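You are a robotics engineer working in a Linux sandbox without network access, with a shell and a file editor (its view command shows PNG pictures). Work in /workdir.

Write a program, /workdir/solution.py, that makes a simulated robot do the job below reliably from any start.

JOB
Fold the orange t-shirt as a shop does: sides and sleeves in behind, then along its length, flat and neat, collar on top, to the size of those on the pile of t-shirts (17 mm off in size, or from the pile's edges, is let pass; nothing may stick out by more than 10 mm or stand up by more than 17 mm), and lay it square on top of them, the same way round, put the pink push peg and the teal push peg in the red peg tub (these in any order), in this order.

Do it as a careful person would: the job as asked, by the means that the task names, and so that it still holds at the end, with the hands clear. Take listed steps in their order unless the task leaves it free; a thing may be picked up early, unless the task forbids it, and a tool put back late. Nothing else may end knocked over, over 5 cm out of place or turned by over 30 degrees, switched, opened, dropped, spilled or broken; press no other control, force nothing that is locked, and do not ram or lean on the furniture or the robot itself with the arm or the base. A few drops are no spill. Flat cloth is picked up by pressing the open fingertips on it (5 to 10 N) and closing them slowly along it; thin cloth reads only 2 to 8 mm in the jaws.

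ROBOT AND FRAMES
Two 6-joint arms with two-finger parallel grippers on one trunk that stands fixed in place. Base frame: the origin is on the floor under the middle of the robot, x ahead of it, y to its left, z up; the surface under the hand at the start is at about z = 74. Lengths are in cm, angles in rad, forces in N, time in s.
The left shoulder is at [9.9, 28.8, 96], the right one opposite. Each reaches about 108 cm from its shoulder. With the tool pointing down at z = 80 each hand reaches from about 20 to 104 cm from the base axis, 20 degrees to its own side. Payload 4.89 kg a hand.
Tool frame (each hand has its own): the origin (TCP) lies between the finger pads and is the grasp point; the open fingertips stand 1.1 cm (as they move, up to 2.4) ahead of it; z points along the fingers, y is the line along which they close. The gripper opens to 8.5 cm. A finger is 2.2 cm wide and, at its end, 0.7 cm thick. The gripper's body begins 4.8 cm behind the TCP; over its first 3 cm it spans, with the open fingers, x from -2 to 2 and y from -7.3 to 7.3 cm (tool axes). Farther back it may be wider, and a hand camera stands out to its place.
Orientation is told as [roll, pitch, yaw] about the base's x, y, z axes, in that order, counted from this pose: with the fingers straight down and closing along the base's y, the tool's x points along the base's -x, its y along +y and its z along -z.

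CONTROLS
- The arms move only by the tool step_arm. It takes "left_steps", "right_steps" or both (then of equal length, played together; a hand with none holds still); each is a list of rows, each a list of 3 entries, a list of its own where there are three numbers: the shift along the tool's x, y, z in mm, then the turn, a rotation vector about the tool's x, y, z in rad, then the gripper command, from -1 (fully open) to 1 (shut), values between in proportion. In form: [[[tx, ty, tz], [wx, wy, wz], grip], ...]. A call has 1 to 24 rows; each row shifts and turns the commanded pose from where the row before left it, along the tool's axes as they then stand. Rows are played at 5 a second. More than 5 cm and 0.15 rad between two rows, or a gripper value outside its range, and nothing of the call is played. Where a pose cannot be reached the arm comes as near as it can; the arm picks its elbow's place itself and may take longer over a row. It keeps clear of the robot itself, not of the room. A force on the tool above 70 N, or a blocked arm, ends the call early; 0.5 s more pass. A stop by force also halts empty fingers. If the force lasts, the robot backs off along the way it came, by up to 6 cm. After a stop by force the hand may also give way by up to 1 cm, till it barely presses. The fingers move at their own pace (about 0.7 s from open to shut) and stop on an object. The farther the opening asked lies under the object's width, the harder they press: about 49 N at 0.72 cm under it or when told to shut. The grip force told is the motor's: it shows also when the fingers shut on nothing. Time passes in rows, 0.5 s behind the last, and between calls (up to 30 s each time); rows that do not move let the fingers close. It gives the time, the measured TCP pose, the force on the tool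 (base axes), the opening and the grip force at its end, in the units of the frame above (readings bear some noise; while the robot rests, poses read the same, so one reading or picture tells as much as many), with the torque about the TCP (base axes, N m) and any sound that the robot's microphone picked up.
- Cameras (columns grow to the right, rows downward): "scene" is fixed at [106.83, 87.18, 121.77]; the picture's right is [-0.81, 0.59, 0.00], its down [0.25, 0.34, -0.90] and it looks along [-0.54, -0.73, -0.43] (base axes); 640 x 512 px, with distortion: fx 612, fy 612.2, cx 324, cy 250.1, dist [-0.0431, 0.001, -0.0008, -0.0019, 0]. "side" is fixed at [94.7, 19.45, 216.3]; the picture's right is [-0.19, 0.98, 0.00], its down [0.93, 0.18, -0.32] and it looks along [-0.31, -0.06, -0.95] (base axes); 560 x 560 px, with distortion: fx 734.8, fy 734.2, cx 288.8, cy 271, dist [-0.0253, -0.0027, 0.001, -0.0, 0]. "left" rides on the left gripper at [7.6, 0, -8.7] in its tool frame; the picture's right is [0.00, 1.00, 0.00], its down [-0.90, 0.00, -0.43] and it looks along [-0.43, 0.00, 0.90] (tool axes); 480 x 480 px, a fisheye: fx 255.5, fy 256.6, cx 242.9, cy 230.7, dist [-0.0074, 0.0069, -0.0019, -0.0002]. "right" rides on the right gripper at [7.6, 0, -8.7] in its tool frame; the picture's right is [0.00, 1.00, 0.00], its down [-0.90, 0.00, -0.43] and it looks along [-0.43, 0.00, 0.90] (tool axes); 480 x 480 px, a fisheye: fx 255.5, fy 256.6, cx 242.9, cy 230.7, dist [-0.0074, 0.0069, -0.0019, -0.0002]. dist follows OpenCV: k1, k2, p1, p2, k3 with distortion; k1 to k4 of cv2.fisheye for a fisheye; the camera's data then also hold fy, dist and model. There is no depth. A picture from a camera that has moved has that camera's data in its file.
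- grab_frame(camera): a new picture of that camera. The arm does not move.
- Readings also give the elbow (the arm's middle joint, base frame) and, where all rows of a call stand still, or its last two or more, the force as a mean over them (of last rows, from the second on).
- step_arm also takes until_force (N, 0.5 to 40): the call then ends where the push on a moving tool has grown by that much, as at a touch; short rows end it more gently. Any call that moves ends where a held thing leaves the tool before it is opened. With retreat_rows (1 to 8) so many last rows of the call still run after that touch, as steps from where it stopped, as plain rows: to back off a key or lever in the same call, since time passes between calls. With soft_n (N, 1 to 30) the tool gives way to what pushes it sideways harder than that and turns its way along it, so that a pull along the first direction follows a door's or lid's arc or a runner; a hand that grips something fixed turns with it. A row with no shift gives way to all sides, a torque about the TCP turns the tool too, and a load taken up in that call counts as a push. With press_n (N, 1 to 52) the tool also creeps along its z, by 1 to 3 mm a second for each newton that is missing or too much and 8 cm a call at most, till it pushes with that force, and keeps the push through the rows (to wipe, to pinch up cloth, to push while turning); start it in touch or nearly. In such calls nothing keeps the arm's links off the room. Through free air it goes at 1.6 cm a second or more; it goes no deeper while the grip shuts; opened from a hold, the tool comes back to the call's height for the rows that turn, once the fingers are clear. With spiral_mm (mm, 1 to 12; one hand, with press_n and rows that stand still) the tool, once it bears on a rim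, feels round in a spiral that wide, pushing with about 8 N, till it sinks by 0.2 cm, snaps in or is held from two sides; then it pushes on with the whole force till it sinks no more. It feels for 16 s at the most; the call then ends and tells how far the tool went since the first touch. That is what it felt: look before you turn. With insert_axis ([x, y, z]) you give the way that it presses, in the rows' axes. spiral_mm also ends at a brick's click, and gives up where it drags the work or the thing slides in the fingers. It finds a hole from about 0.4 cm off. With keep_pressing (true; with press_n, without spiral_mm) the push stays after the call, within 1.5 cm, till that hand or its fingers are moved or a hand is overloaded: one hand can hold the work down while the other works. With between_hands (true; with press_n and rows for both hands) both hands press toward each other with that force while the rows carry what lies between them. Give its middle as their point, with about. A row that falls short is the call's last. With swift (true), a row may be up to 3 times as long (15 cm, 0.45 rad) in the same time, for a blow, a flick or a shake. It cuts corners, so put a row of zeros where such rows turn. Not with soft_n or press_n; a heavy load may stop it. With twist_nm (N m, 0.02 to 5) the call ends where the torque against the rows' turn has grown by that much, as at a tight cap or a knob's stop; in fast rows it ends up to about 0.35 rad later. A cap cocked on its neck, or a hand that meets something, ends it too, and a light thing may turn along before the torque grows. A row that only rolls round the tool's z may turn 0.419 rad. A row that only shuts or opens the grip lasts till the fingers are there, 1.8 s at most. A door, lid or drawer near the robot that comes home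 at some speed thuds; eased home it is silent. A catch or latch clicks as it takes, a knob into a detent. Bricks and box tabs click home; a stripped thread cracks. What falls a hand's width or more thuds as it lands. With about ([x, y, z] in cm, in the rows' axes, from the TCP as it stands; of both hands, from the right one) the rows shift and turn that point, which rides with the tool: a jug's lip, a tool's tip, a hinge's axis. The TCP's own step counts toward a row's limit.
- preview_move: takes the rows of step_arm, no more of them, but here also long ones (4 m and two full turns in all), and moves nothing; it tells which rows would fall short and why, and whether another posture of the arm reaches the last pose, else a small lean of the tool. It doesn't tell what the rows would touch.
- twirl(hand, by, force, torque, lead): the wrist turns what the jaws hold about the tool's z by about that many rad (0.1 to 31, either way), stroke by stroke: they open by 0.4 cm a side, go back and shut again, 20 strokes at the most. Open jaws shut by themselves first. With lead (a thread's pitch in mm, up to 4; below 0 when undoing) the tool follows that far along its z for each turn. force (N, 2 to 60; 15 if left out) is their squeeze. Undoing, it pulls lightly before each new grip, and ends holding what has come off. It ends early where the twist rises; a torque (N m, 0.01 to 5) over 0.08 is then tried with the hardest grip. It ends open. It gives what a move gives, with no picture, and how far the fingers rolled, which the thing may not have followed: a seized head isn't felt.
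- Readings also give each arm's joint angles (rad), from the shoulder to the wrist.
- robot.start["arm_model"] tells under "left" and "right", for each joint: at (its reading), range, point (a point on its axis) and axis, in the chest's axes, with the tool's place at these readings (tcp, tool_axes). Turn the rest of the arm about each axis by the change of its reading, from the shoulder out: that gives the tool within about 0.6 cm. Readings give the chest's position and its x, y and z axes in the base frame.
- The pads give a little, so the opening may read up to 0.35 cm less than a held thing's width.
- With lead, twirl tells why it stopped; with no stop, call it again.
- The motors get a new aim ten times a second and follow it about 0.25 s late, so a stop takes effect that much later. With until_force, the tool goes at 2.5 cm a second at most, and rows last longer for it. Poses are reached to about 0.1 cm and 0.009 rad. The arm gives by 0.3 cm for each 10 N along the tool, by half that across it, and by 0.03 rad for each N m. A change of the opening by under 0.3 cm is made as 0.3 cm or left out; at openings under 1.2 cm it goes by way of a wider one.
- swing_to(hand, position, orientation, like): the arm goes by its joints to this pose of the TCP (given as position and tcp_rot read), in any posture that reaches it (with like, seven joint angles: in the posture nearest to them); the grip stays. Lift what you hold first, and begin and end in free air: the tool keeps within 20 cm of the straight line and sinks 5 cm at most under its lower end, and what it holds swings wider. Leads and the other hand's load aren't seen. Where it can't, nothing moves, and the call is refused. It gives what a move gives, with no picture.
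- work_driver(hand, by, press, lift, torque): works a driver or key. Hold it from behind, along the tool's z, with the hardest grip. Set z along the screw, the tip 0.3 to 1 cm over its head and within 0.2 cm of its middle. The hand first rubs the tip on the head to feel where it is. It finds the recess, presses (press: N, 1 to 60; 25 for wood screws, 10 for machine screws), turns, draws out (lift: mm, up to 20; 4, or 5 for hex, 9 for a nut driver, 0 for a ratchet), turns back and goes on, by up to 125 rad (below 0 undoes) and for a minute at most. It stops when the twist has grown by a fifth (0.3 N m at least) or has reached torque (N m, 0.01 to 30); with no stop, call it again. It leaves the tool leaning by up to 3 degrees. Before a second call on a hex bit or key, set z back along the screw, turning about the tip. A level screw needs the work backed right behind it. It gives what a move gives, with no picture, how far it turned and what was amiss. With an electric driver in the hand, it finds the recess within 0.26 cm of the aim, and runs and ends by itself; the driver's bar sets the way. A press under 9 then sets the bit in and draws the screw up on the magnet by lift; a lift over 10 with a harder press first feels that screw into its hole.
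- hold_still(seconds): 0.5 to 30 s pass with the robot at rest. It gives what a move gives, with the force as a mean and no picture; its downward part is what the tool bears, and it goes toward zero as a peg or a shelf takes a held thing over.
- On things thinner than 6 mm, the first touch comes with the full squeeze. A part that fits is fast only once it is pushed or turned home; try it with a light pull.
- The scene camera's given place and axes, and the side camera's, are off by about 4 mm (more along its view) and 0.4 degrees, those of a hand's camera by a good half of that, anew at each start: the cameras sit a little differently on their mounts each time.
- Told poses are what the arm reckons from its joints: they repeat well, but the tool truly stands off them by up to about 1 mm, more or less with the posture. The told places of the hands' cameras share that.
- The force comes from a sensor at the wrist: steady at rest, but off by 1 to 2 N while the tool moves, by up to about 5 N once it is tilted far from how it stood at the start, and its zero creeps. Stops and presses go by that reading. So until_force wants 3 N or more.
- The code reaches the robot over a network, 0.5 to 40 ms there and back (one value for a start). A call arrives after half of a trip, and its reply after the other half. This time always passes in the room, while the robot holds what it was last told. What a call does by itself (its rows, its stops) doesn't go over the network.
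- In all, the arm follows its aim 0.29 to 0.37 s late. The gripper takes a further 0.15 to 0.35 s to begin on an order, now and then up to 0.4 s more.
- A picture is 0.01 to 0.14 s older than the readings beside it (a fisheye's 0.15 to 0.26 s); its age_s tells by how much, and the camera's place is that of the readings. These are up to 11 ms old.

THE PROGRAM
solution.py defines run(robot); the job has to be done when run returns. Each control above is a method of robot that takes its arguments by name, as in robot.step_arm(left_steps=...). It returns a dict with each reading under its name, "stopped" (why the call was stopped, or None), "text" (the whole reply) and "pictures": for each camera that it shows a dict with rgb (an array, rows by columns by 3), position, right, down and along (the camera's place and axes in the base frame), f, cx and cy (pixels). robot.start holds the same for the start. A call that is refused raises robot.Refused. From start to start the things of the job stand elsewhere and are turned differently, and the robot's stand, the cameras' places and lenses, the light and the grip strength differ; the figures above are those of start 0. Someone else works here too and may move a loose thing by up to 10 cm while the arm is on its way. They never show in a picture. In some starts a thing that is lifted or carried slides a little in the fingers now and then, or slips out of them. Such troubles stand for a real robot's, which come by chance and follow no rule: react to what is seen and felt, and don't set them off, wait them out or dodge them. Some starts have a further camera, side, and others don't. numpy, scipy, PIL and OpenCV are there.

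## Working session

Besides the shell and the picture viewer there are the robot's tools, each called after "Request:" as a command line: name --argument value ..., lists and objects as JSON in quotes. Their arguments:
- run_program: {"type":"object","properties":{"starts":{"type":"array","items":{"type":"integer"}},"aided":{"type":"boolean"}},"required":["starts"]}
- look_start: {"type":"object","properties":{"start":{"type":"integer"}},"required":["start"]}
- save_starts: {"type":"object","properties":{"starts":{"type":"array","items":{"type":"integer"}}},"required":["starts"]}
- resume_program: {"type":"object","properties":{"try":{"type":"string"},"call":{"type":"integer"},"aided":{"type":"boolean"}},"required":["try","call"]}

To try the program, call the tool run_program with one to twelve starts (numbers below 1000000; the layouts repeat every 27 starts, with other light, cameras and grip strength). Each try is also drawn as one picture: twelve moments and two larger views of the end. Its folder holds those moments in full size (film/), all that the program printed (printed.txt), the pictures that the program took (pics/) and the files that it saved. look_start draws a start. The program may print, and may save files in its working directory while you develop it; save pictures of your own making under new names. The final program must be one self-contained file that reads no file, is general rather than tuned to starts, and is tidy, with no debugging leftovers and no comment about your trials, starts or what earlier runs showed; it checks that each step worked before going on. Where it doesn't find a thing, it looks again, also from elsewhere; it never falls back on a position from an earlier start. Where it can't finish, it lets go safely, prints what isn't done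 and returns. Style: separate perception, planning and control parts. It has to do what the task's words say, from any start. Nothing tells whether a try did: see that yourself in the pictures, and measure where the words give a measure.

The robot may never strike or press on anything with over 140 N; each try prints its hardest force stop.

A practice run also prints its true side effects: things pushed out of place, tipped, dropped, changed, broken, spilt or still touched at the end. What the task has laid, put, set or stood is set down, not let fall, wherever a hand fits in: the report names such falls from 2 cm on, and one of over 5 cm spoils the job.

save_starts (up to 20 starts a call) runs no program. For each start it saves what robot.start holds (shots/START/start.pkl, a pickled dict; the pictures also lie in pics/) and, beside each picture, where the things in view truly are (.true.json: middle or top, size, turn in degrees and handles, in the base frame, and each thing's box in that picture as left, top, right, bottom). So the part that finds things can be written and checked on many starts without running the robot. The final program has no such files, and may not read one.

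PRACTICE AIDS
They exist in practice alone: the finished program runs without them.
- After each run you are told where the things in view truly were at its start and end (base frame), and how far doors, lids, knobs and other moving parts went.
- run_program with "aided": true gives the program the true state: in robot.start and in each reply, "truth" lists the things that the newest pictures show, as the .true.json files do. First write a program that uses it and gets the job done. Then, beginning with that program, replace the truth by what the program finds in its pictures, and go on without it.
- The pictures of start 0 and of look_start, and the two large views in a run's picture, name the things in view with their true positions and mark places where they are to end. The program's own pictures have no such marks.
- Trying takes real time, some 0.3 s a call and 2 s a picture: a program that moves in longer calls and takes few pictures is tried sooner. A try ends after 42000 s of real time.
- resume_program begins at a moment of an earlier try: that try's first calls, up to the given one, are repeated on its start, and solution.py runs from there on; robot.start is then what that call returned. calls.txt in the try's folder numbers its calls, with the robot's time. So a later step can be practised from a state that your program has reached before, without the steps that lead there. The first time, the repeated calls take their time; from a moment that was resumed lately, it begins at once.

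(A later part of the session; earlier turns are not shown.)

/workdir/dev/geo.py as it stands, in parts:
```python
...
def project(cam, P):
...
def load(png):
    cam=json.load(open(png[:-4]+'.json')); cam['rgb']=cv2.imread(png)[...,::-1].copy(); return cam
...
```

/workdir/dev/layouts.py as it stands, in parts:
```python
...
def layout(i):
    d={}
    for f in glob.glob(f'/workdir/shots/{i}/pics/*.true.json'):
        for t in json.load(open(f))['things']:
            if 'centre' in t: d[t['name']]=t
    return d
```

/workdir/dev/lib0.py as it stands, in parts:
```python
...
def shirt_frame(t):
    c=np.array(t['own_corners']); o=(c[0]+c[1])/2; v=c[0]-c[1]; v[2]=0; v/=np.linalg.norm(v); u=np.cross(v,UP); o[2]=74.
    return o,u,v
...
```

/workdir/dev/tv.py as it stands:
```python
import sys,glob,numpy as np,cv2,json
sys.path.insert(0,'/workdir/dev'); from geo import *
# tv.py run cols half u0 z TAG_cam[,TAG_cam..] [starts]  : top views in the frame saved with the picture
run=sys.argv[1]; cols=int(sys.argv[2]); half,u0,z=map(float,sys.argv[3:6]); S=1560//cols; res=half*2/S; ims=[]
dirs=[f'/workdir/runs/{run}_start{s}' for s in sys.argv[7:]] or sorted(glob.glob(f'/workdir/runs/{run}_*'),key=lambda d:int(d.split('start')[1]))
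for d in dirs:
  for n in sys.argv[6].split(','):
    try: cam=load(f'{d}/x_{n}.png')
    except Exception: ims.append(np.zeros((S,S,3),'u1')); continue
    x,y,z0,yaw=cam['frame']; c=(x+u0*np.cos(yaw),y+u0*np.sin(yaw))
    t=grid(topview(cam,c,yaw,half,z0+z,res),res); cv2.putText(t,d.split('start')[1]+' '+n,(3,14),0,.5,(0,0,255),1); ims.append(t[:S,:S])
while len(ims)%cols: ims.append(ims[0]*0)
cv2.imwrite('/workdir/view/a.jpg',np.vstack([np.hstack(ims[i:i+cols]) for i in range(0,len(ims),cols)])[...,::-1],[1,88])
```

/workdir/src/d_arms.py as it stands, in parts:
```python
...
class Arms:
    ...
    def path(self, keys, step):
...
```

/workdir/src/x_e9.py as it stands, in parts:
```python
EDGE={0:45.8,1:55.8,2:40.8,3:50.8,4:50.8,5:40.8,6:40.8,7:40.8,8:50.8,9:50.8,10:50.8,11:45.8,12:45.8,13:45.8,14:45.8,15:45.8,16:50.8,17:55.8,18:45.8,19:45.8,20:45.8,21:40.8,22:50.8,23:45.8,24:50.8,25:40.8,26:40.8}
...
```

View /workdir/view/a.jpg

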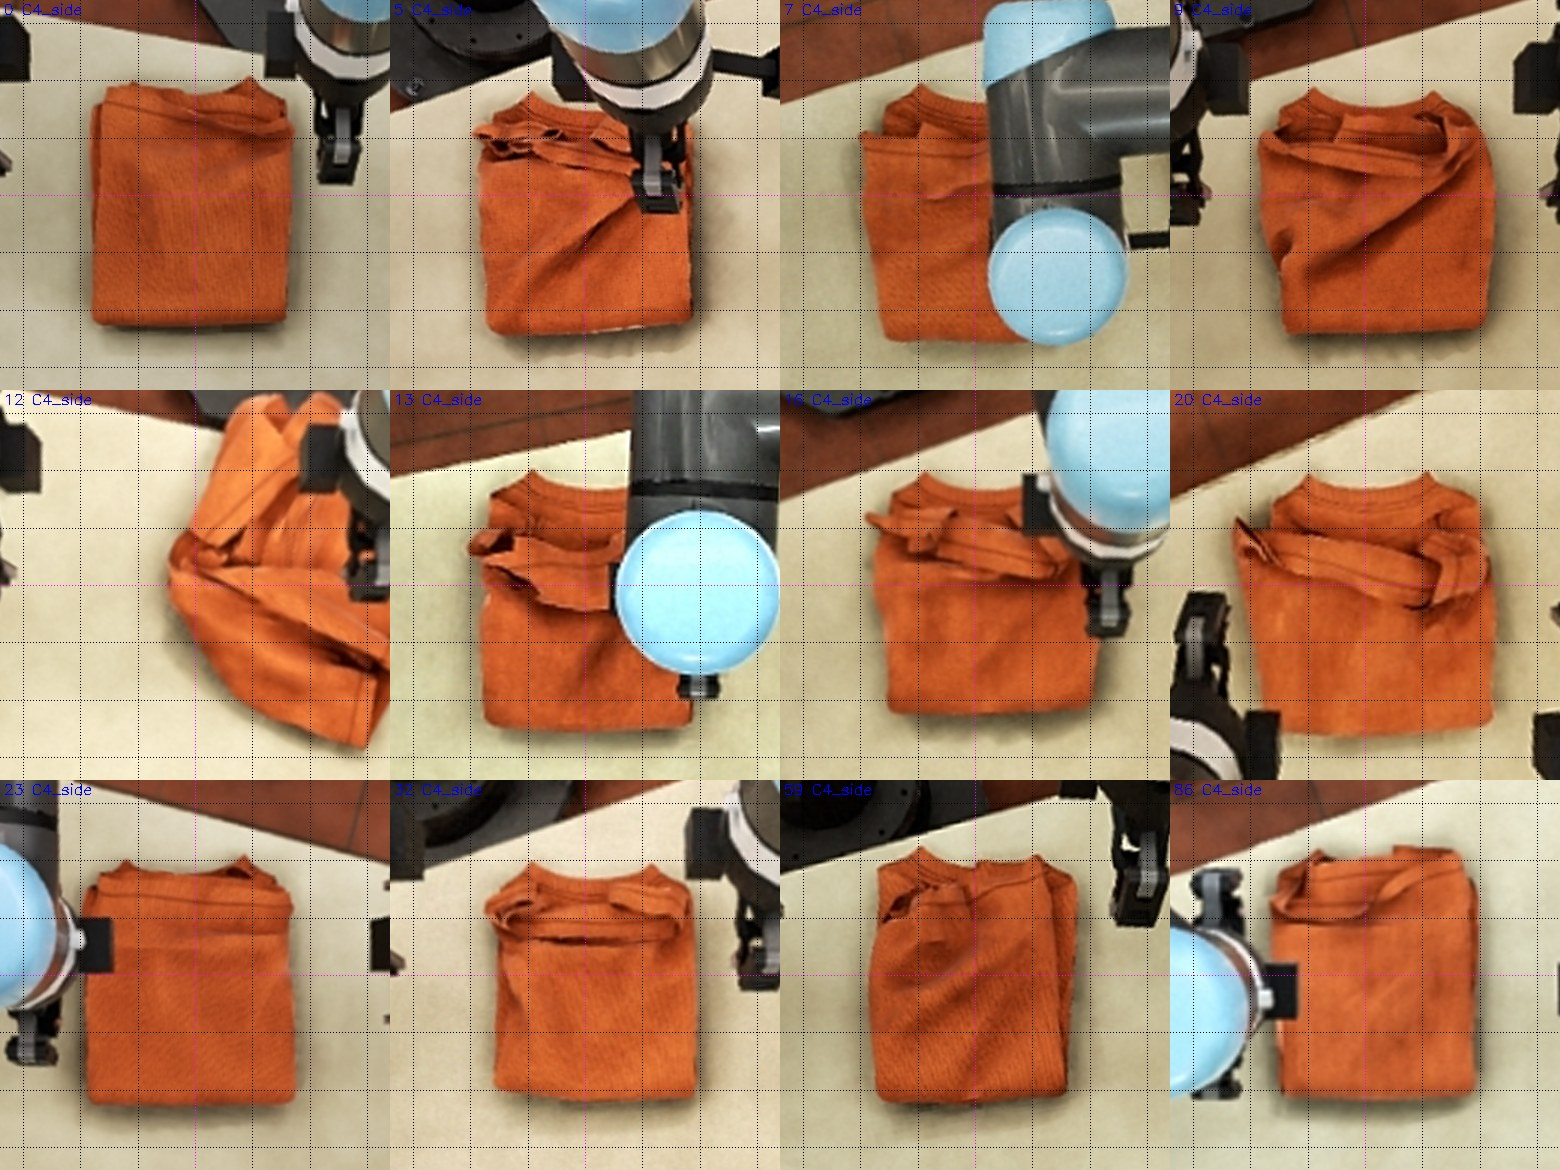

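```bash
cd /workdir; for s in 0 23 32 86 13 5 59 7 9 16 20; do echo == $s $(head -1 runs/013_start$s/log.txt | sed 's/.*} {//'); grep -A9 '^-- T' runs/013_start$s/log.txt | grep -v '^#' | sed -n 4,6p | sed -E 's/\] \[[^]]*\] F/] F/g' | cut -c1-200; done; cat > dev/mo.py <<'E'
import sys,cv2,numpy as np,glob
# mo.py run cols name[:crop],name.. starts
run=sys.argv[1]; cols=int(sys.argv[2]); S=1560//cols; ims=[]
for s in sys.argv[4:]:
  for a in sys.argv[3].split('+'):
    n,*c=a.split(':'); im=cv2.imread(f'/workdir/runs/{run}_start{s}/x_{n}.png')
    if im is None: im=np.zeros((480,480,3),'u1')
    if c: x0,y0,x1,y1=map(int,c[0].split(',')); im=im[y0:y1,x0:x1]
    k=S/max(im.shape[:2]); im=cv2.resize(im,None,fx=k,fy=k,interpolation=cv2.INTER_CUBIC if k>1 else cv2.INTER_AREA)
    cv2.putText(im,s+' '+n,(3,14),0,.5,(0,255,255),1); ims.append(im)
H=max(i.shape[0] for i in ims); W=max(i.shape[1] for i in ims)
ims=[cv2.copyMakeBorder(i,0,H-i.shape[0],0,W-i.shape[1],0) for i in ims]
while len(ims)%cols: ims.append(ims[0]*0)
cv2.imwrite('/workdir/view/a.jpg',np.vstack([np.hstack(ims[i:i+cols]) for i in range(0,len(ims),cols)]),[1,88])
E
python3 dev/mo.py 013 5 T0_left:90,80,390,380+T1_left:90,130,390,430+T1_right:90,130,390,430+T2_right+T2_scene:120,60,520,460 0 23 86 13
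```

```text
== 0 'slide': 1.5, 'back': 0.6, 'jaws': 4}
 t=107.5  | l [50.07, 5.01, 77.85] F[-0.3, 0.2, 1.4] w4.01 g0 | r [52.52, -9.62, 77.32] F[-0.4, 0.1, 0.7] w4.05 g0
 t=109.8  | l [51.46, 5.07, 77.29] F[-0.8, 0.4, 2.9] w0.17 g48 | r [53.92, -9.24, 77.04] F[-2.4, -0.1, 8.3] w0.48 g10
 t=115.4  | l [59.85, -28.49, 103.57] F[-0.2, 0.2, 0.2] w0.17 g49 | r [66.45, -42.44, 103.36] F[-0.3, 0.3, 0.3] w0.48 g10
== 23 'jaws': 4, 'back': 1.2, 'slide': -1.2}
 t=107.5  | l [50.52, 5.29, 77.36] F[1.5, 0.1, 1.2] w4.03 g0 | r [54.5, -8.75, 77.21] F[-0.7, -0.3, 0.6] w4.03 g0
 t=110.3  | l [49.5, 4.89, 77.17] F[3.2, 0.1, 5.4] w0.48 g6 | r [53.47, -8.9, 77.19] F[1.8, 0.4, 7.5] w0.67 g13
 t=114.7  | l [68.53, 10.86, 96.41] F[1.1, -1.3, -0.1] w0.32 g44 | r [68.35, -4.21, 96.33] F[-0.7, 0.1, -0.2] w0.61 g11
== 32 'pitch': -0.3, 'brush': 0}
 t=109.1  | l [50.31, 21.72, 77.92] F[0.0, 0.6, 1.6] w3.40 g1 | r [45.8, 7.47, 77.53] F[-0.2, 1.0, 2.3] w3.40 g0
 t=117.5  | l [50.3, 21.54, 77.26] F[0.2, 0.9, 6.7] w0.27 g21 | r [45.87, 7.75, 76.96] F[-0.9, -0.2, 6.8] w0.24 g47
 t=123.3  | l [55.46, -19.92, 101.73] F[-0.2, 0.3, 0.5] w0.24 g20 | r [58.67, -33.59, 101.56] F[0.9, 1.3, 0.1] w0.19 g47
== 86 'pitch': 0.4, 'brush': 0}
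 t=102.6  | l [50.44, 22.42, 77.31] F[-0.2, 0.6, 2.1] w3.35 g0 | r [45.24, 8.49, 77.81] F[0.5, -0.4, 1.4] w3.41 g0
 t=116.9  | l [50.42, 22.29, 77.15] F[-0.9, 0.4, 7.3] w0.64 g8 | r [45.26, 8.65, 77.19] F[0.2, -0.9, 7.1] w0.23 g53
 t=122.7  | l [55.75, -20.01, 102.29] F[-0.1, 0.3, -0.8] w0.36 g53 | r [58.62, -33.62, 102.34] F[0.1, -0.4, 0.1] w0.23 g53
== 13 'force': 10, 'brush': 2}
 t=102.3  | l [53.15, 9.91, 76.79] F[0.0, 2.2, 4.6] w3.44 g1 | r [50.6, -4.27, 77.03] F[-0.6, -1.0, 4.1] w3.40 g0
 t=110.0  | l [53.24, 9.81, 76.87] F[1.4, 0.8, 9.4] w0.44 g8 | r [50.71, -4.1, 76.95] F[1.3, -1.9, 11.3] w0.15 g55
 t=115.9  | l [63.33, -28.83, 102.77] F[-0.9, 0.7, -1.5] w0.21 g55 | r [68.44, -42.82, 102.9] F[0.4, 0.5, -0.1] w0.15 g55
== 5 }
 t=102.0  | l [50.61, 21.64, 77.38] F[-0.1, 1.6, 2.9] w3.45 g0 | r [45.91, 7.87, 77.39] F[-0.7, -0.3, 0.8] w3.35 g0
 t=109.6  | l [50.67, 21.55, 77.24] F[2.0, 0.5, 7.1] w0.00 g43 | r [45.99, 7.98, 77.24] F[0.3, -0.8, 6.6] w0.44 g10
 t=115.2  | l [55.61, -19.94, 101.63] F[0.0, 1.3, -0.4] w0.00 g42 | r [58.63, -33.74, 101.58] F[0.2, -0.2, -0.9] w0.36 g6
== 59 'jaws': 4.5, 'back': 0.6}
 t=108.0  | l [48.08, 22.31, 77.26] F[0.3, 0.1, -1.4] w4.52 g0 | r [43.86, 8.25, 77.32] F[0.1, -0.5, 0.5] w4.49 g0
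 t=114.5  | l [48.08, 22.12, 76.91] F[0.9, 0.8, 7.6] w0.15 g54 | r [43.96, 8.51, 76.96] F[0.2, -0.4, 6.5] w0.20 g54
 t=120.3  | l [55.85, -19.67, 103.3] F[0.9, -0.1, -1.4] w0.15 g54 | r [58.67, -33.65, 103.37] F[-0.2, -0.3, 0.3] w0.20 g54
== 7 'jaws': 5, 'back': 2, 'pitch': 0.4}
 t=105.1  | l [50.17, 10.03, 77.26] F[-0.1, -0.1, 0.4] w5.04 g0 | r [46.24, -4.15, 77.43] F[-0.3, -0.9, 0.4] w5.04 g1
 t=119.4  | l [50.25, 9.96, 77.12] F[0.5, 0.0, 7.0] w0.56 g12 | r [46.36, -4.03, 77.11] F[0.0, -1.0, 7.4] w0.44 g56
 t=123.2  | l [64.2, 5.57, 95.32] F[-0.5, -0.7, -0.1] w0.52 g10 | r [64.34, -9.6, 95.36] F[-0.1, -0.1, -0.1] w0.40 g57
== 9 'jaws': 3, 'back': 0.8, 'pitch': -0.5, 'brush': 1}
 t=97.5  | l [58.86, 13.53, 77.2] F[0.7, -0.1, 1.1] w3.01 g0 | r [55.52, -0.64, 77.17] F[0.6, -0.5, 0.5] w3.04 g0
 t=101.6  | l [58.87, 13.29, 76.72] F[-0.7, -0.8, 9.0] w0.12 g48 | r [55.6, -0.48, 76.98] F[1.3, -1.7, 6.3] w0.25 g48
 t=105.5  | l [68.37, 9.81, 96.76] F[0.6, -1.3, -1.2] w0.12 g48 | r [68.6, -5.56, 96.77] F[1.0, 0.8, -1.1] w0.25 g48
== 16 'jaws': 4, 'back': 1.4, 'r0': 0.15, 'drag': 1}
 t=97.9  | l [59.24, 19.93, 77.54] F[1.3, 0.5, 1.2] w3.99 g0 | r [55.16, 5.74, 77.27] F[0.5, -0.3, 1.3] w3.99 g0
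 t=102.9  | l [59.4, 19.59, 76.93] F[2.9, -0.1, 7.9] w0.00 g41 | r [55.37, 5.79, 77.29] F[1.1, 0.0, 7.4] w0.40 g51
 t=106.6  | l [70.08, 15.12, 95.44] F[1.2, 0.7, 0.3] w0.00 g40 | r [70.09, -0.14, 95.28] F[0.8, 1.5, -0.1] w0.36 g51
== 20 'jaws': 2.8, 'back': 1.8, 'drag': 4}
 t=101.1  | l [55.65, 15.56, 77.22] F[-0.2, 1.2, 0.4] w2.80 g0 | r [50.77, 1.77, 77.36] F[-0.9, 0.3, 1.5] w2.80 g0
 t=108.3  | l [55.71, 15.42, 76.9] F[1.7, 0.5, 7.1] w0.00 g41 | r [50.85, 1.97, 77.01] F[-0.2, -0.6, 7.1] w0.16 g50
 t=113.9  | l [55.36, -23.2, 102.92] F[-0.4, 1.0, 0.0] w0.00 g41 | r [54.78, -38.6, 102.5] F[0.3, 0.7, -0.9] w0.16 g50
```

View /workdir/view/a.jpg

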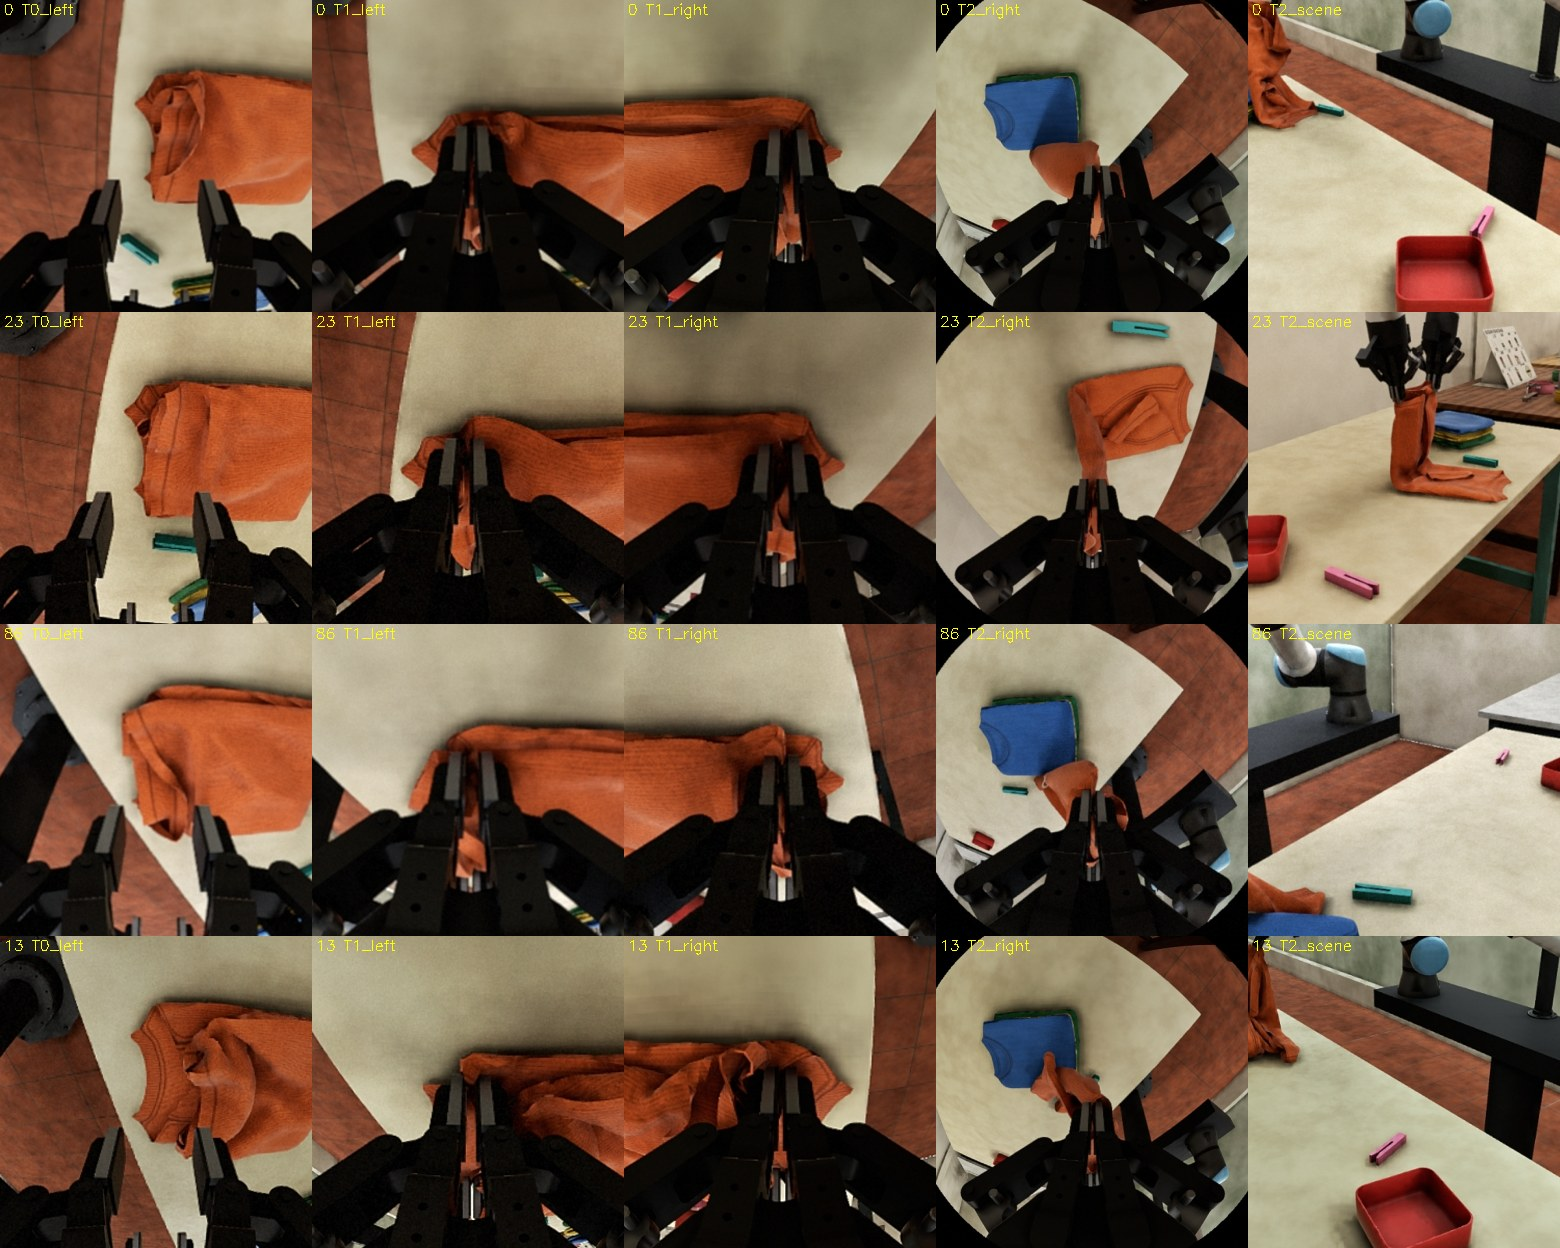

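```bash
cd /workdir; python3 dev/tv.py 013 4 29 22 0.5 A4_left,A4_right,B4_left,B4_right 5 23 9; for s in 5 0 7 9 13 16 20 23 32 59 86; do grep '^# A4' runs/013_start$s/log.txt | cut -c1-260; done; grep -B1 -A3 'A2' runs/013_start12/printed.txt | head; cat runs/013_start12/printed.txt | head -5
```

```text
# A4 T1440 own [[-0.1, -2.9, 1.3], [-0.2, 13.4, 0.2], [34.0, 24.2, 0.4], [34.2, 5.9, 0.7]] cor [[0.1, -9.9, 1.7], [42.7, -8.5, 0.6], [34.0, 24.2, 0.4], [-0.4, 14.5, 0.4]] neck [42.8, -0.5, 0.2] mid [22.8, 2.4, 0.4] top 1.9 0.77 {}
# A4 T1450 own [[-0.0, -14.3, 0.2], [0.5, 2.9, 1.8], [34.3, -6.2, 0.6], [34.4, -23.8, 0.3]] cor [[0.5, 9.4, 0.9], [-0.0, -15.3, 0.7], [34.4, -23.8, 0.3], [41.7, 8.4, 2.3]] neck [43.0, 0.3, 0.2] mid [23.1, -2.5, 0.4] top 2.3 0.77 {}
# A4 T1686 own [[0.3, -2.9, 1.7], [0.4, 14.5, 0.2], [34.9, 24.1, 0.3], [34.7, 5.5, 0.7]] cor [[0.3, -9.6, 1.3], [42.4, -9.6, 1.3], [34.9, 24.1, 0.3], [0.3, 15.4, 0.9]] neck [43.2, -1.0, 0.2] mid [23.3, 2.4, 0.4] top 2.0 0.78 {}
# A4 T1413 own [[-0.0, -2.9, 1.0], [-0.4, 13.7, 0.2], [33.8, 24.1, 0.5], [34.5, 4.6, 0.6]] cor [[-0.2, -9.6, 1.5], [41.1, -9.6, 1.1], [33.8, 24.1, 0.5], [-0.5, 14.4, 1.1]] neck [42.7, -0.6, 0.2] mid [22.8, 2.1, 0.5] top 2.2 0.78 {}
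# A4 T1469 own [[0.3, -3.2, 1.3], [-0.4, 13.7, 0.2], [33.9, 24.3, 0.4], [34.4, 5.6, 0.8]] cor [[0.5, -10.0, 1.9], [42.4, -9.3, 1.4], [33.9, 24.3, 0.4], [-0.4, 13.9, 1.3]] neck [43.0, -0.6, 0.2] mid [23.0, 2.1, 0.4] top 2.0 0.78 {}
# A4 T1464 own [[0.3, -3.0, 0.8], [-0.6, 13.2, 0.2], [33.5, 24.5, 0.5], [34.3, 6.1, 0.8]] cor [[0.6, -9.8, 1.0], [42.8, -8.0, 0.7], [33.5, 24.5, 0.5], [-0.7, 14.0, 1.0]] neck [42.8, 0.0, 0.2] mid [22.9, 2.5, 0.4] top 2.1 0.78 {}
# A4 T1324 own [[0.4, -3.0, 0.9], [0.1, 10.6, 0.2], [33.6, 23.8, 0.4], [34.6, 5.1, 0.6]] cor [[0.5, -10.0, 1.0], [42.2, -8.8, 1.0], [33.6, 23.8, 0.4], [-0.5, 13.0, 0.4]] neck [42.7, -0.2, 0.2] mid [23.0, 2.0, 0.5] top 2.2 0.76 {}
# A4 T1557 own [[-0.1, -15.1, 0.2], [0.4, 2.8, 1.7], [34.7, -6.0, 0.8], [33.8, -23.8, 0.2]] cor [[0.5, 9.3, 1.2], [-0.1, -15.4, 1.3], [33.8, -23.8, 0.2], [41.6, 8.7, 2.0]] neck [42.8, 0.3, 0.2] mid [23.1, -2.6, 0.4] top 2.2 0.77 {}
# A4 T1396 own [[0.2, -2.8, 1.2], [0.0, 14.7, 0.2], [34.3, 23.9, 0.4], [34.5, 6.0, 0.8]] cor [[0.2, -9.5, 1.4], [42.9, -8.7, 1.0], [34.3, 23.9, 0.4], [0.1, 15.1, 1.2]] neck [43.2, -0.7, 0.2] mid [23.2, 2.3, 0.4] top 1.9 0.78 {}
# A4 T1476 own [[0.1, -3.2, 1.6], [0.6, 12.5, 0.2], [34.4, 23.8, 0.3], [34.4, 5.7, 0.7]] cor [[0.2, -10.1, 1.3], [42.9, -8.9, 0.8], [34.4, 23.8, 0.3], [0.4, 13.7, 0.2]] neck [43.1, -0.8, 0.2] mid [23.1, 2.1, 0.4] top 1.9 0.77 {}
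# A4 T1432 own [[0.1, -2.8, 1.3], [0.3, 13.5, 0.2], [34.6, 23.8, 0.3], [34.7, 5.5, 0.7]] cor [[0.3, -9.8, 1.8], [42.8, -9.0, 0.9], [34.6, 23.8, 0.3], [0.1, 14.7, 0.5]] neck [43.1, -1.0, 0.2] mid [23.1, 2.1, 0.4] top 1.9 0.78 {}
```

View /workdir/view/a.jpg

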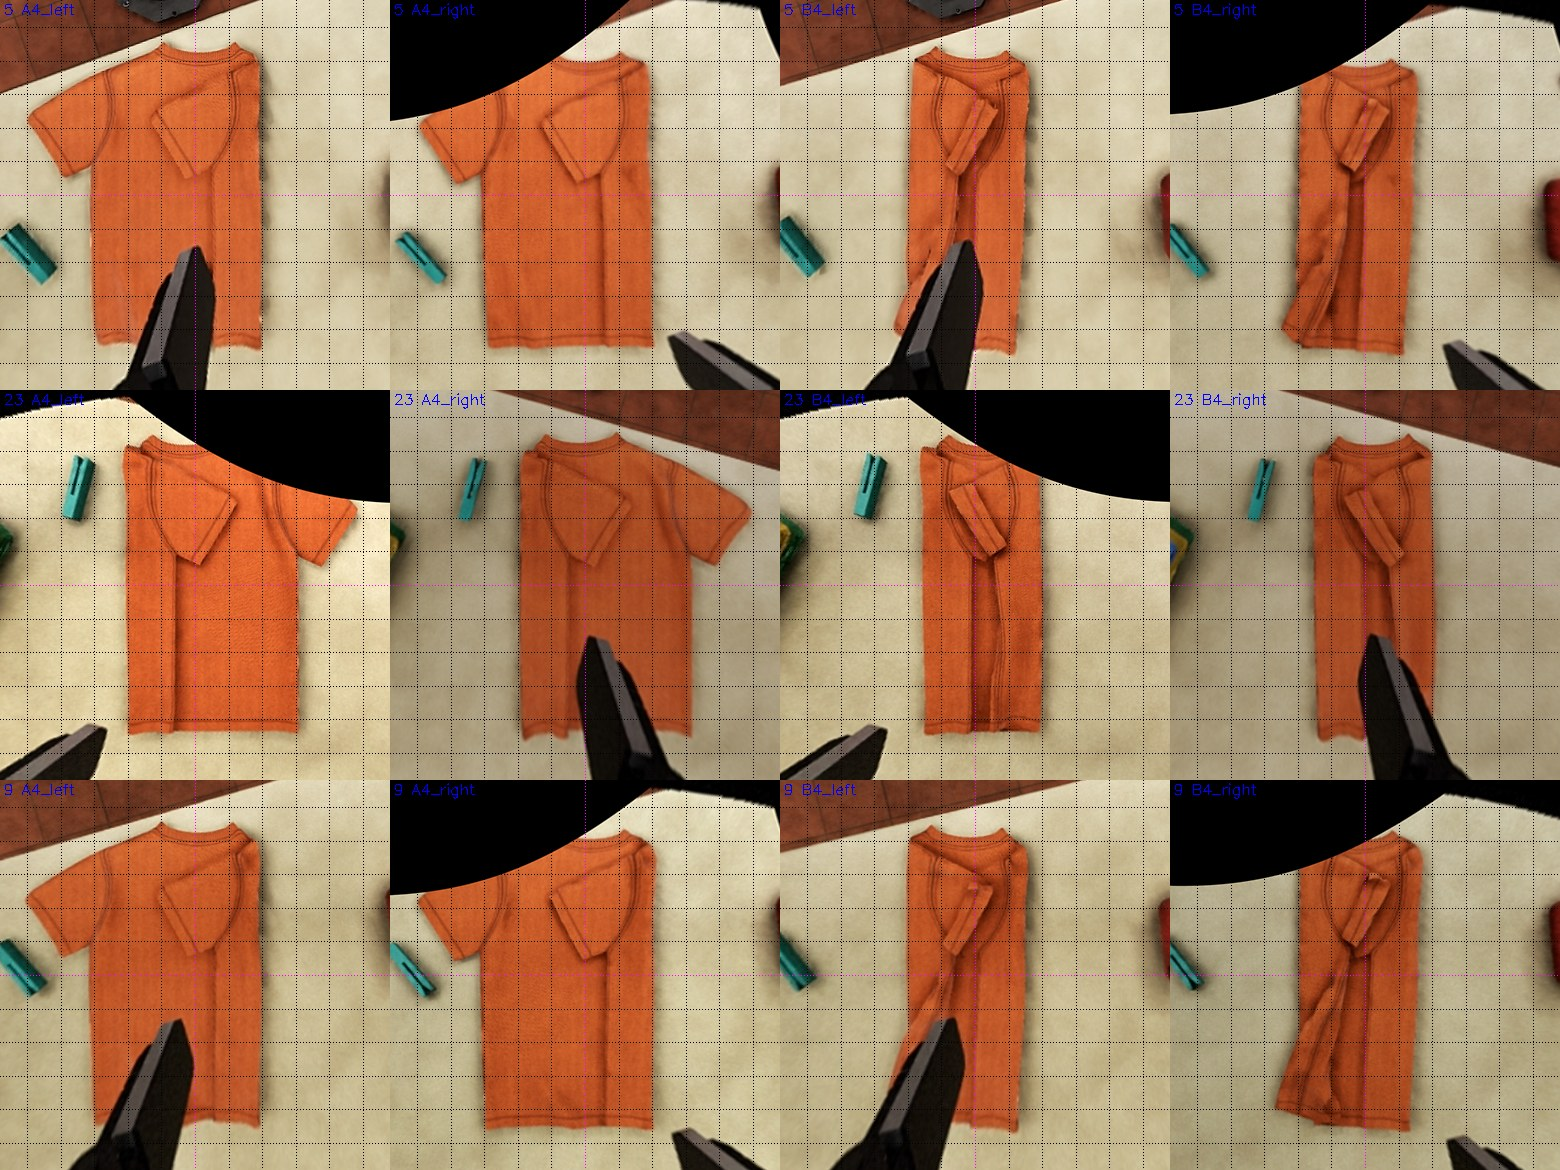

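```bash
cd /workdir; grep -n -v '^#' runs/013_start7/log.txt | cut -c1-260 | sed -n 4,18p; cat > dev/cols.py <<'E'
import sys,glob,json,numpy as np,cv2
sys.path.insert(0,'/workdir/dev'); from geo import *; from layouts import layout; from reach1 import EDGE
import matplotlib
E
python3 -c "import matplotlib" ; python3 dev/mo.py 013 6 S0_left+S0_right+S0_scene 0 5 7 9 12 13 16 20 23 32
```

```text
6:option 0 []
7:plan left 1 [86.07278177 -8.66912067 74.        ] 164.0
8:-- A {'left': ([-0.0, -0.0, 0.0], -2.96), 'right': ([0.0, 0.0, 0.0], 0.18)} {'left': ([-0.08, -0.81, 0.0], -0.28), 'right': ([0.31, -0.49, 0.0], 2.86)}
9: t=9.9  | l [88.02, 8.89, 88.02] [0.002, 0.0, -2.957] F[-0.4, -0.2, 0.4] w3.16 g0 | r [49.99, 1.92, 88.06] [0.005, -0.002, 0.18] F[-0.1, -0.5, 0.6] w3.24 g0
11: t=11.3  | l [87.91, 8.79, 77.02] [0.0, 0.003, -2.964] F[0.0, -0.1, -0.1] w3.16 g0 | r [49.89, 1.78, 76.97] [-0.005, 0.002, 0.18] F[0.2, 0.1, 0.1] w3.24 g0
12: t=12.9  | l [87.9, 8.79, 76.52] [0.0, 0.005, -2.964] F[-1.5, 0.4, 7.4] w3.16 g1 | r [49.91, 1.81, 76.56] [-0.004, 0.0, 0.18] F[-1.0, -1.7, 7.8] w3.24 g0
13: t=26.4  | l [87.96, 8.78, 76.63] [0.005, 0.007, -2.96] F[-0.7, -1.2, 7.3] w0.44 g6 | r [49.9, 1.88, 76.66] [0.0, -0.005, 0.178] F[0.7, -0.4, 6.6] w0.44 g8
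15: t=32.0  | l [64.7, 5.99, 111.52] [-0.002, -0.154, -1.749] F[-0.4, -0.4, -0.4] w0.29 g57 | r [58.27, -32.23, 111.44] [0.009, 0.003, 1.4] F[0.0, 0.2, -0.7] w0.44 g7
16: t=35.3  | l [39.34, -22.55, 111.68] [0.0, -0.293, -0.532] F[-0.4, -0.9, -1.1] w0.29 g56 | r [73.59, -42.17, 111.36] [0.005, -0.002, 2.616] F[-0.4, 0.0, 0.1] w0.44 g7
18: t=41.1  | l [48.52, 8.92, 81.78] [-0.63, -0.157, -0.223] F[-1.3, -1.9, -1.2] w0.29 g57 | r [85.2, -2.25, 82.05] [0.375, 0.278, 2.911] F[0.4, 0.0, -0.1] w0.40 g6
19: t=43.4  | l [49.75, 12.4, 78.43] [-0.709, -0.136, -0.22] F[-5.6, -8.5, 38.2] w0.29 g56 | r [85.79, 0.86, 77.66] [0.414, 0.421, 2.948] F[0.3, -0.4, 0.1] w0.40 g6
21: t=44.5 stopped in row 3 (left hand): the force on the tool passed its limit at 84 N (the readings are from after the stop); the commanded pose is now the measured one | l [49.93, 12.33, 78.29] [-0.686, -0.138, -0.222] F[-1.9, -2.5, -0.4] w0.81 g1 | r [85.8
22: t=49.8  | l [54.22, 11.97, 102.65] [-0.049, 0.0, 0.002] F[-0.4, -0.4, 0.4] w8.48 g0 | r [72.24, -12.94, 102.35] [0.0, 0.0, -0.003] F[0.1, 0.0, 0.2] w8.48 g0
24:-- B {'right': ([0.0, -0.0, 0.0], -0.25), 'left': ([0.0, 0.0, 0.0], 0.21)} {'right': ([-0.01, -0.7, 0.0], -0.25), 'left': ([-0.2, -0.77, 0.0], -0.71)}
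25: t=53.2  | l [48.43, -19.17, 87.95] [0.003, 0.0, 0.208] F[0.1, 0.0, 0.6] w2.56 g0 | r [80.09, -19.7, 88.12] [0.004, -0.001, -0.25] F[-0.1, -0.3, 0.2] w2.56 g0Traceback (most recent call last):
  File "<string>", line 1, in <module>
    import matplotlib
ModuleNotFoundError: No module named 'matplotlib'
```

View /workdir/view/a.jpg

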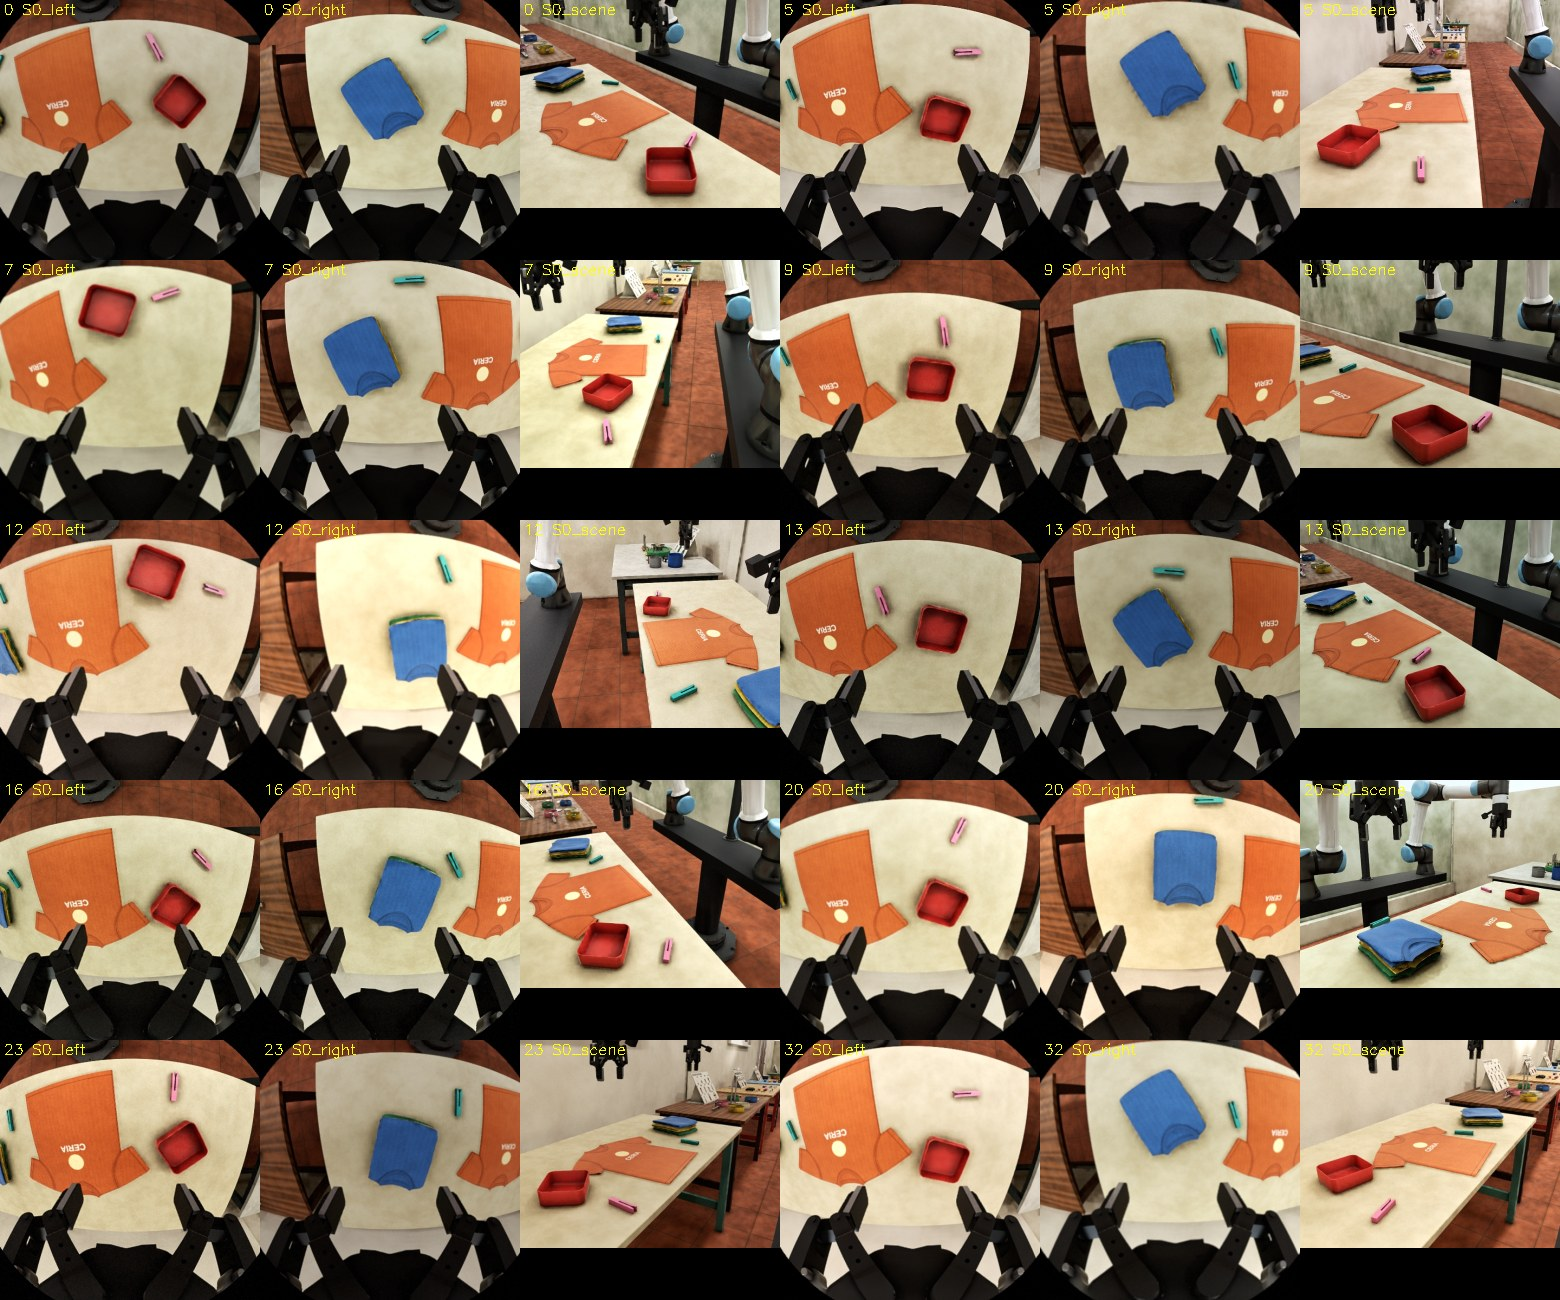

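```bash
cd /workdir; cat > dev/cols.py <<'E'
import sys,glob,json,numpy as np,cv2,pickle
sys.path.insert(0,'/workdir/dev'); from geo import *; from layouts import layout; from reach1 import EDGE,pile_of; from lib0 import shirt_frame
def samp(cam,P):
    u,v,ok=project(cam,P); H,W=cam['rgb'].shape[:2]; ok&=(u>2)&(u<W-3)&(v>2)&(v<(255 if cam.get('model')=='fisheye' else H-3)); return cam['rgb'][v[ok].round().astype(int),u[ok].round().astype(int)].astype(float)
def box(c,yaw,a,b,z,n=12):
    A,B=np.meshgrid(np.linspace(-a,a,n),np.linspace(-b,b,n)); A=A.ravel(); B=B.ravel(); return np.c_[c[0]+A*np.cos(yaw)-B*np.sin(yaw),c[1]+A*np.sin(yaw)+B*np.cos(yaw),np.full_like(A,z)]
cams=[(int(f.split('start')[1].split('/')[0])%27,load(f)) for f in glob.glob('runs/013*/x_S[01]_[lr]*.png')]
for i in range(27):
    s=pickle.load(open(f'shots/{i}/start.pkl','rb')); cams+=[(i,s['pictures'][c]) for c in('left','right')]
D={}; T=[]
for i,cam in cams:
    L=layout(i); t=samp(cam,box((80,0),0,22,65,74,40)); t=t[(t.min(1)>.6*t.max(1))&(t.min(1)>70)]
    if len(t)<30: continue
    t=np.median(t,0); T.append(t); o,u,v=shirt_frame(L['orange t-shirt']); y=np.arctan2(u[1],u[0])
    R={'shirt':box(o+10*u,y,9,15,74.3),'floor':box((EDGE[i]-4,0),0,2,60,74),'table':box((EDGE[i]+1.5,0),0,.5,65,74)}
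    for k,n,a,b,z in(('tub','red peg tub',5.5,5,79),('pink','pink push peg',3.5,.5,75.6),('teal','teal push peg',3.5,.5,75.6),('blue','folded blue t-shirt',7,9,80.2)):
        if n in L: R[k]=box(L[n]['centre'],np.radians(L[n]['yaw']),a,b,z)
    for k,P in R.items():
        c=samp(cam,P)
        if len(c)>30: D.setdefault(k,[]).append(c/t)
print(np.percentile(T,[0,50,100],axis=0))
im=np.full((800,1600,3),255,'u1'); C={'shirt':(0,120,255),'floor':(20,60,110),'table':(130,130,130),'tub':(0,0,255),'pink':(255,0,255),'teal':(150,150,0),'blue':(255,0,0)}
for k,l in D.items():
    c=np.vstack(l); hsv=cv2.cvtColor(c[None].astype('f4'),cv2.COLOR_RGB2HSV)[0]; h=(hsv[:,0]+60)%360-60
    print(k,len(l),'H',np.percentile(h,[1,10,50,90,99]).round(),'S',np.percentile(hsv[:,1],[1,10,50,90,99]).round(2),'V',np.percentile(hsv[:,2],[1,10,50,90,99]).round(2))
    for a,s,v in zip(h,hsv[:,1],hsv[:,2]):
        cv2.circle(im,(int((a+60)*8),int(800-s*780)),1,C[k]) if a<40 else 0; cv2.circle(im,(int(800+(a+60)*8),int(800-v*550)),1,C[k]) if a<40 and k!='table' else 0
cv2.imwrite('view/a.jpg',im)
E
python3 dev/cols.py
```

```text
[[165. 156. 117.]
 [208. 197. 159.]
 [255. 241. 200.]]
shirt 100 H [15. 16. 18. 21. 23.] S [0.59 0.65 0.69 0.74 0.77] V [0.88 0.93 0.99 1.04 1.09]
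tub 47 H [-6. -3. -0.  2.  3.] S [0.55 0.61 0.74 0.92 1.  ] V [0.21 0.4  0.69 0.92 1.01]
pink 58 H [-60. -56. -44. 296. 300.] S [0.18 0.26 0.35 0.54 1.  ] V [0.23 0.53 1.06 1.17 1.26]
teal 70 H [154. 185. 191. 194. 198.] S [0.21 0.58 0.71 0.96 1.  ] V [0.01 0.37 0.89 1.08 1.15]
floor 81 H [  0.  11.  13.  17. 256.] S [0.07 0.47 0.57 0.63 0.76] V [0.04 0.32 0.55 0.67 0.74]
table 88 H [ 10. 215. 227. 236. 264.] S [0.01 0.03 0.07 0.11 0.52] V [0.7  1.05 1.14 1.24 1.34]
blue 25 H [216. 219. 221. 222. 222.] S [0.56 0.66 0.72 0.76 0.78] V [0.73 0.9  1.01 1.08 1.13]
```

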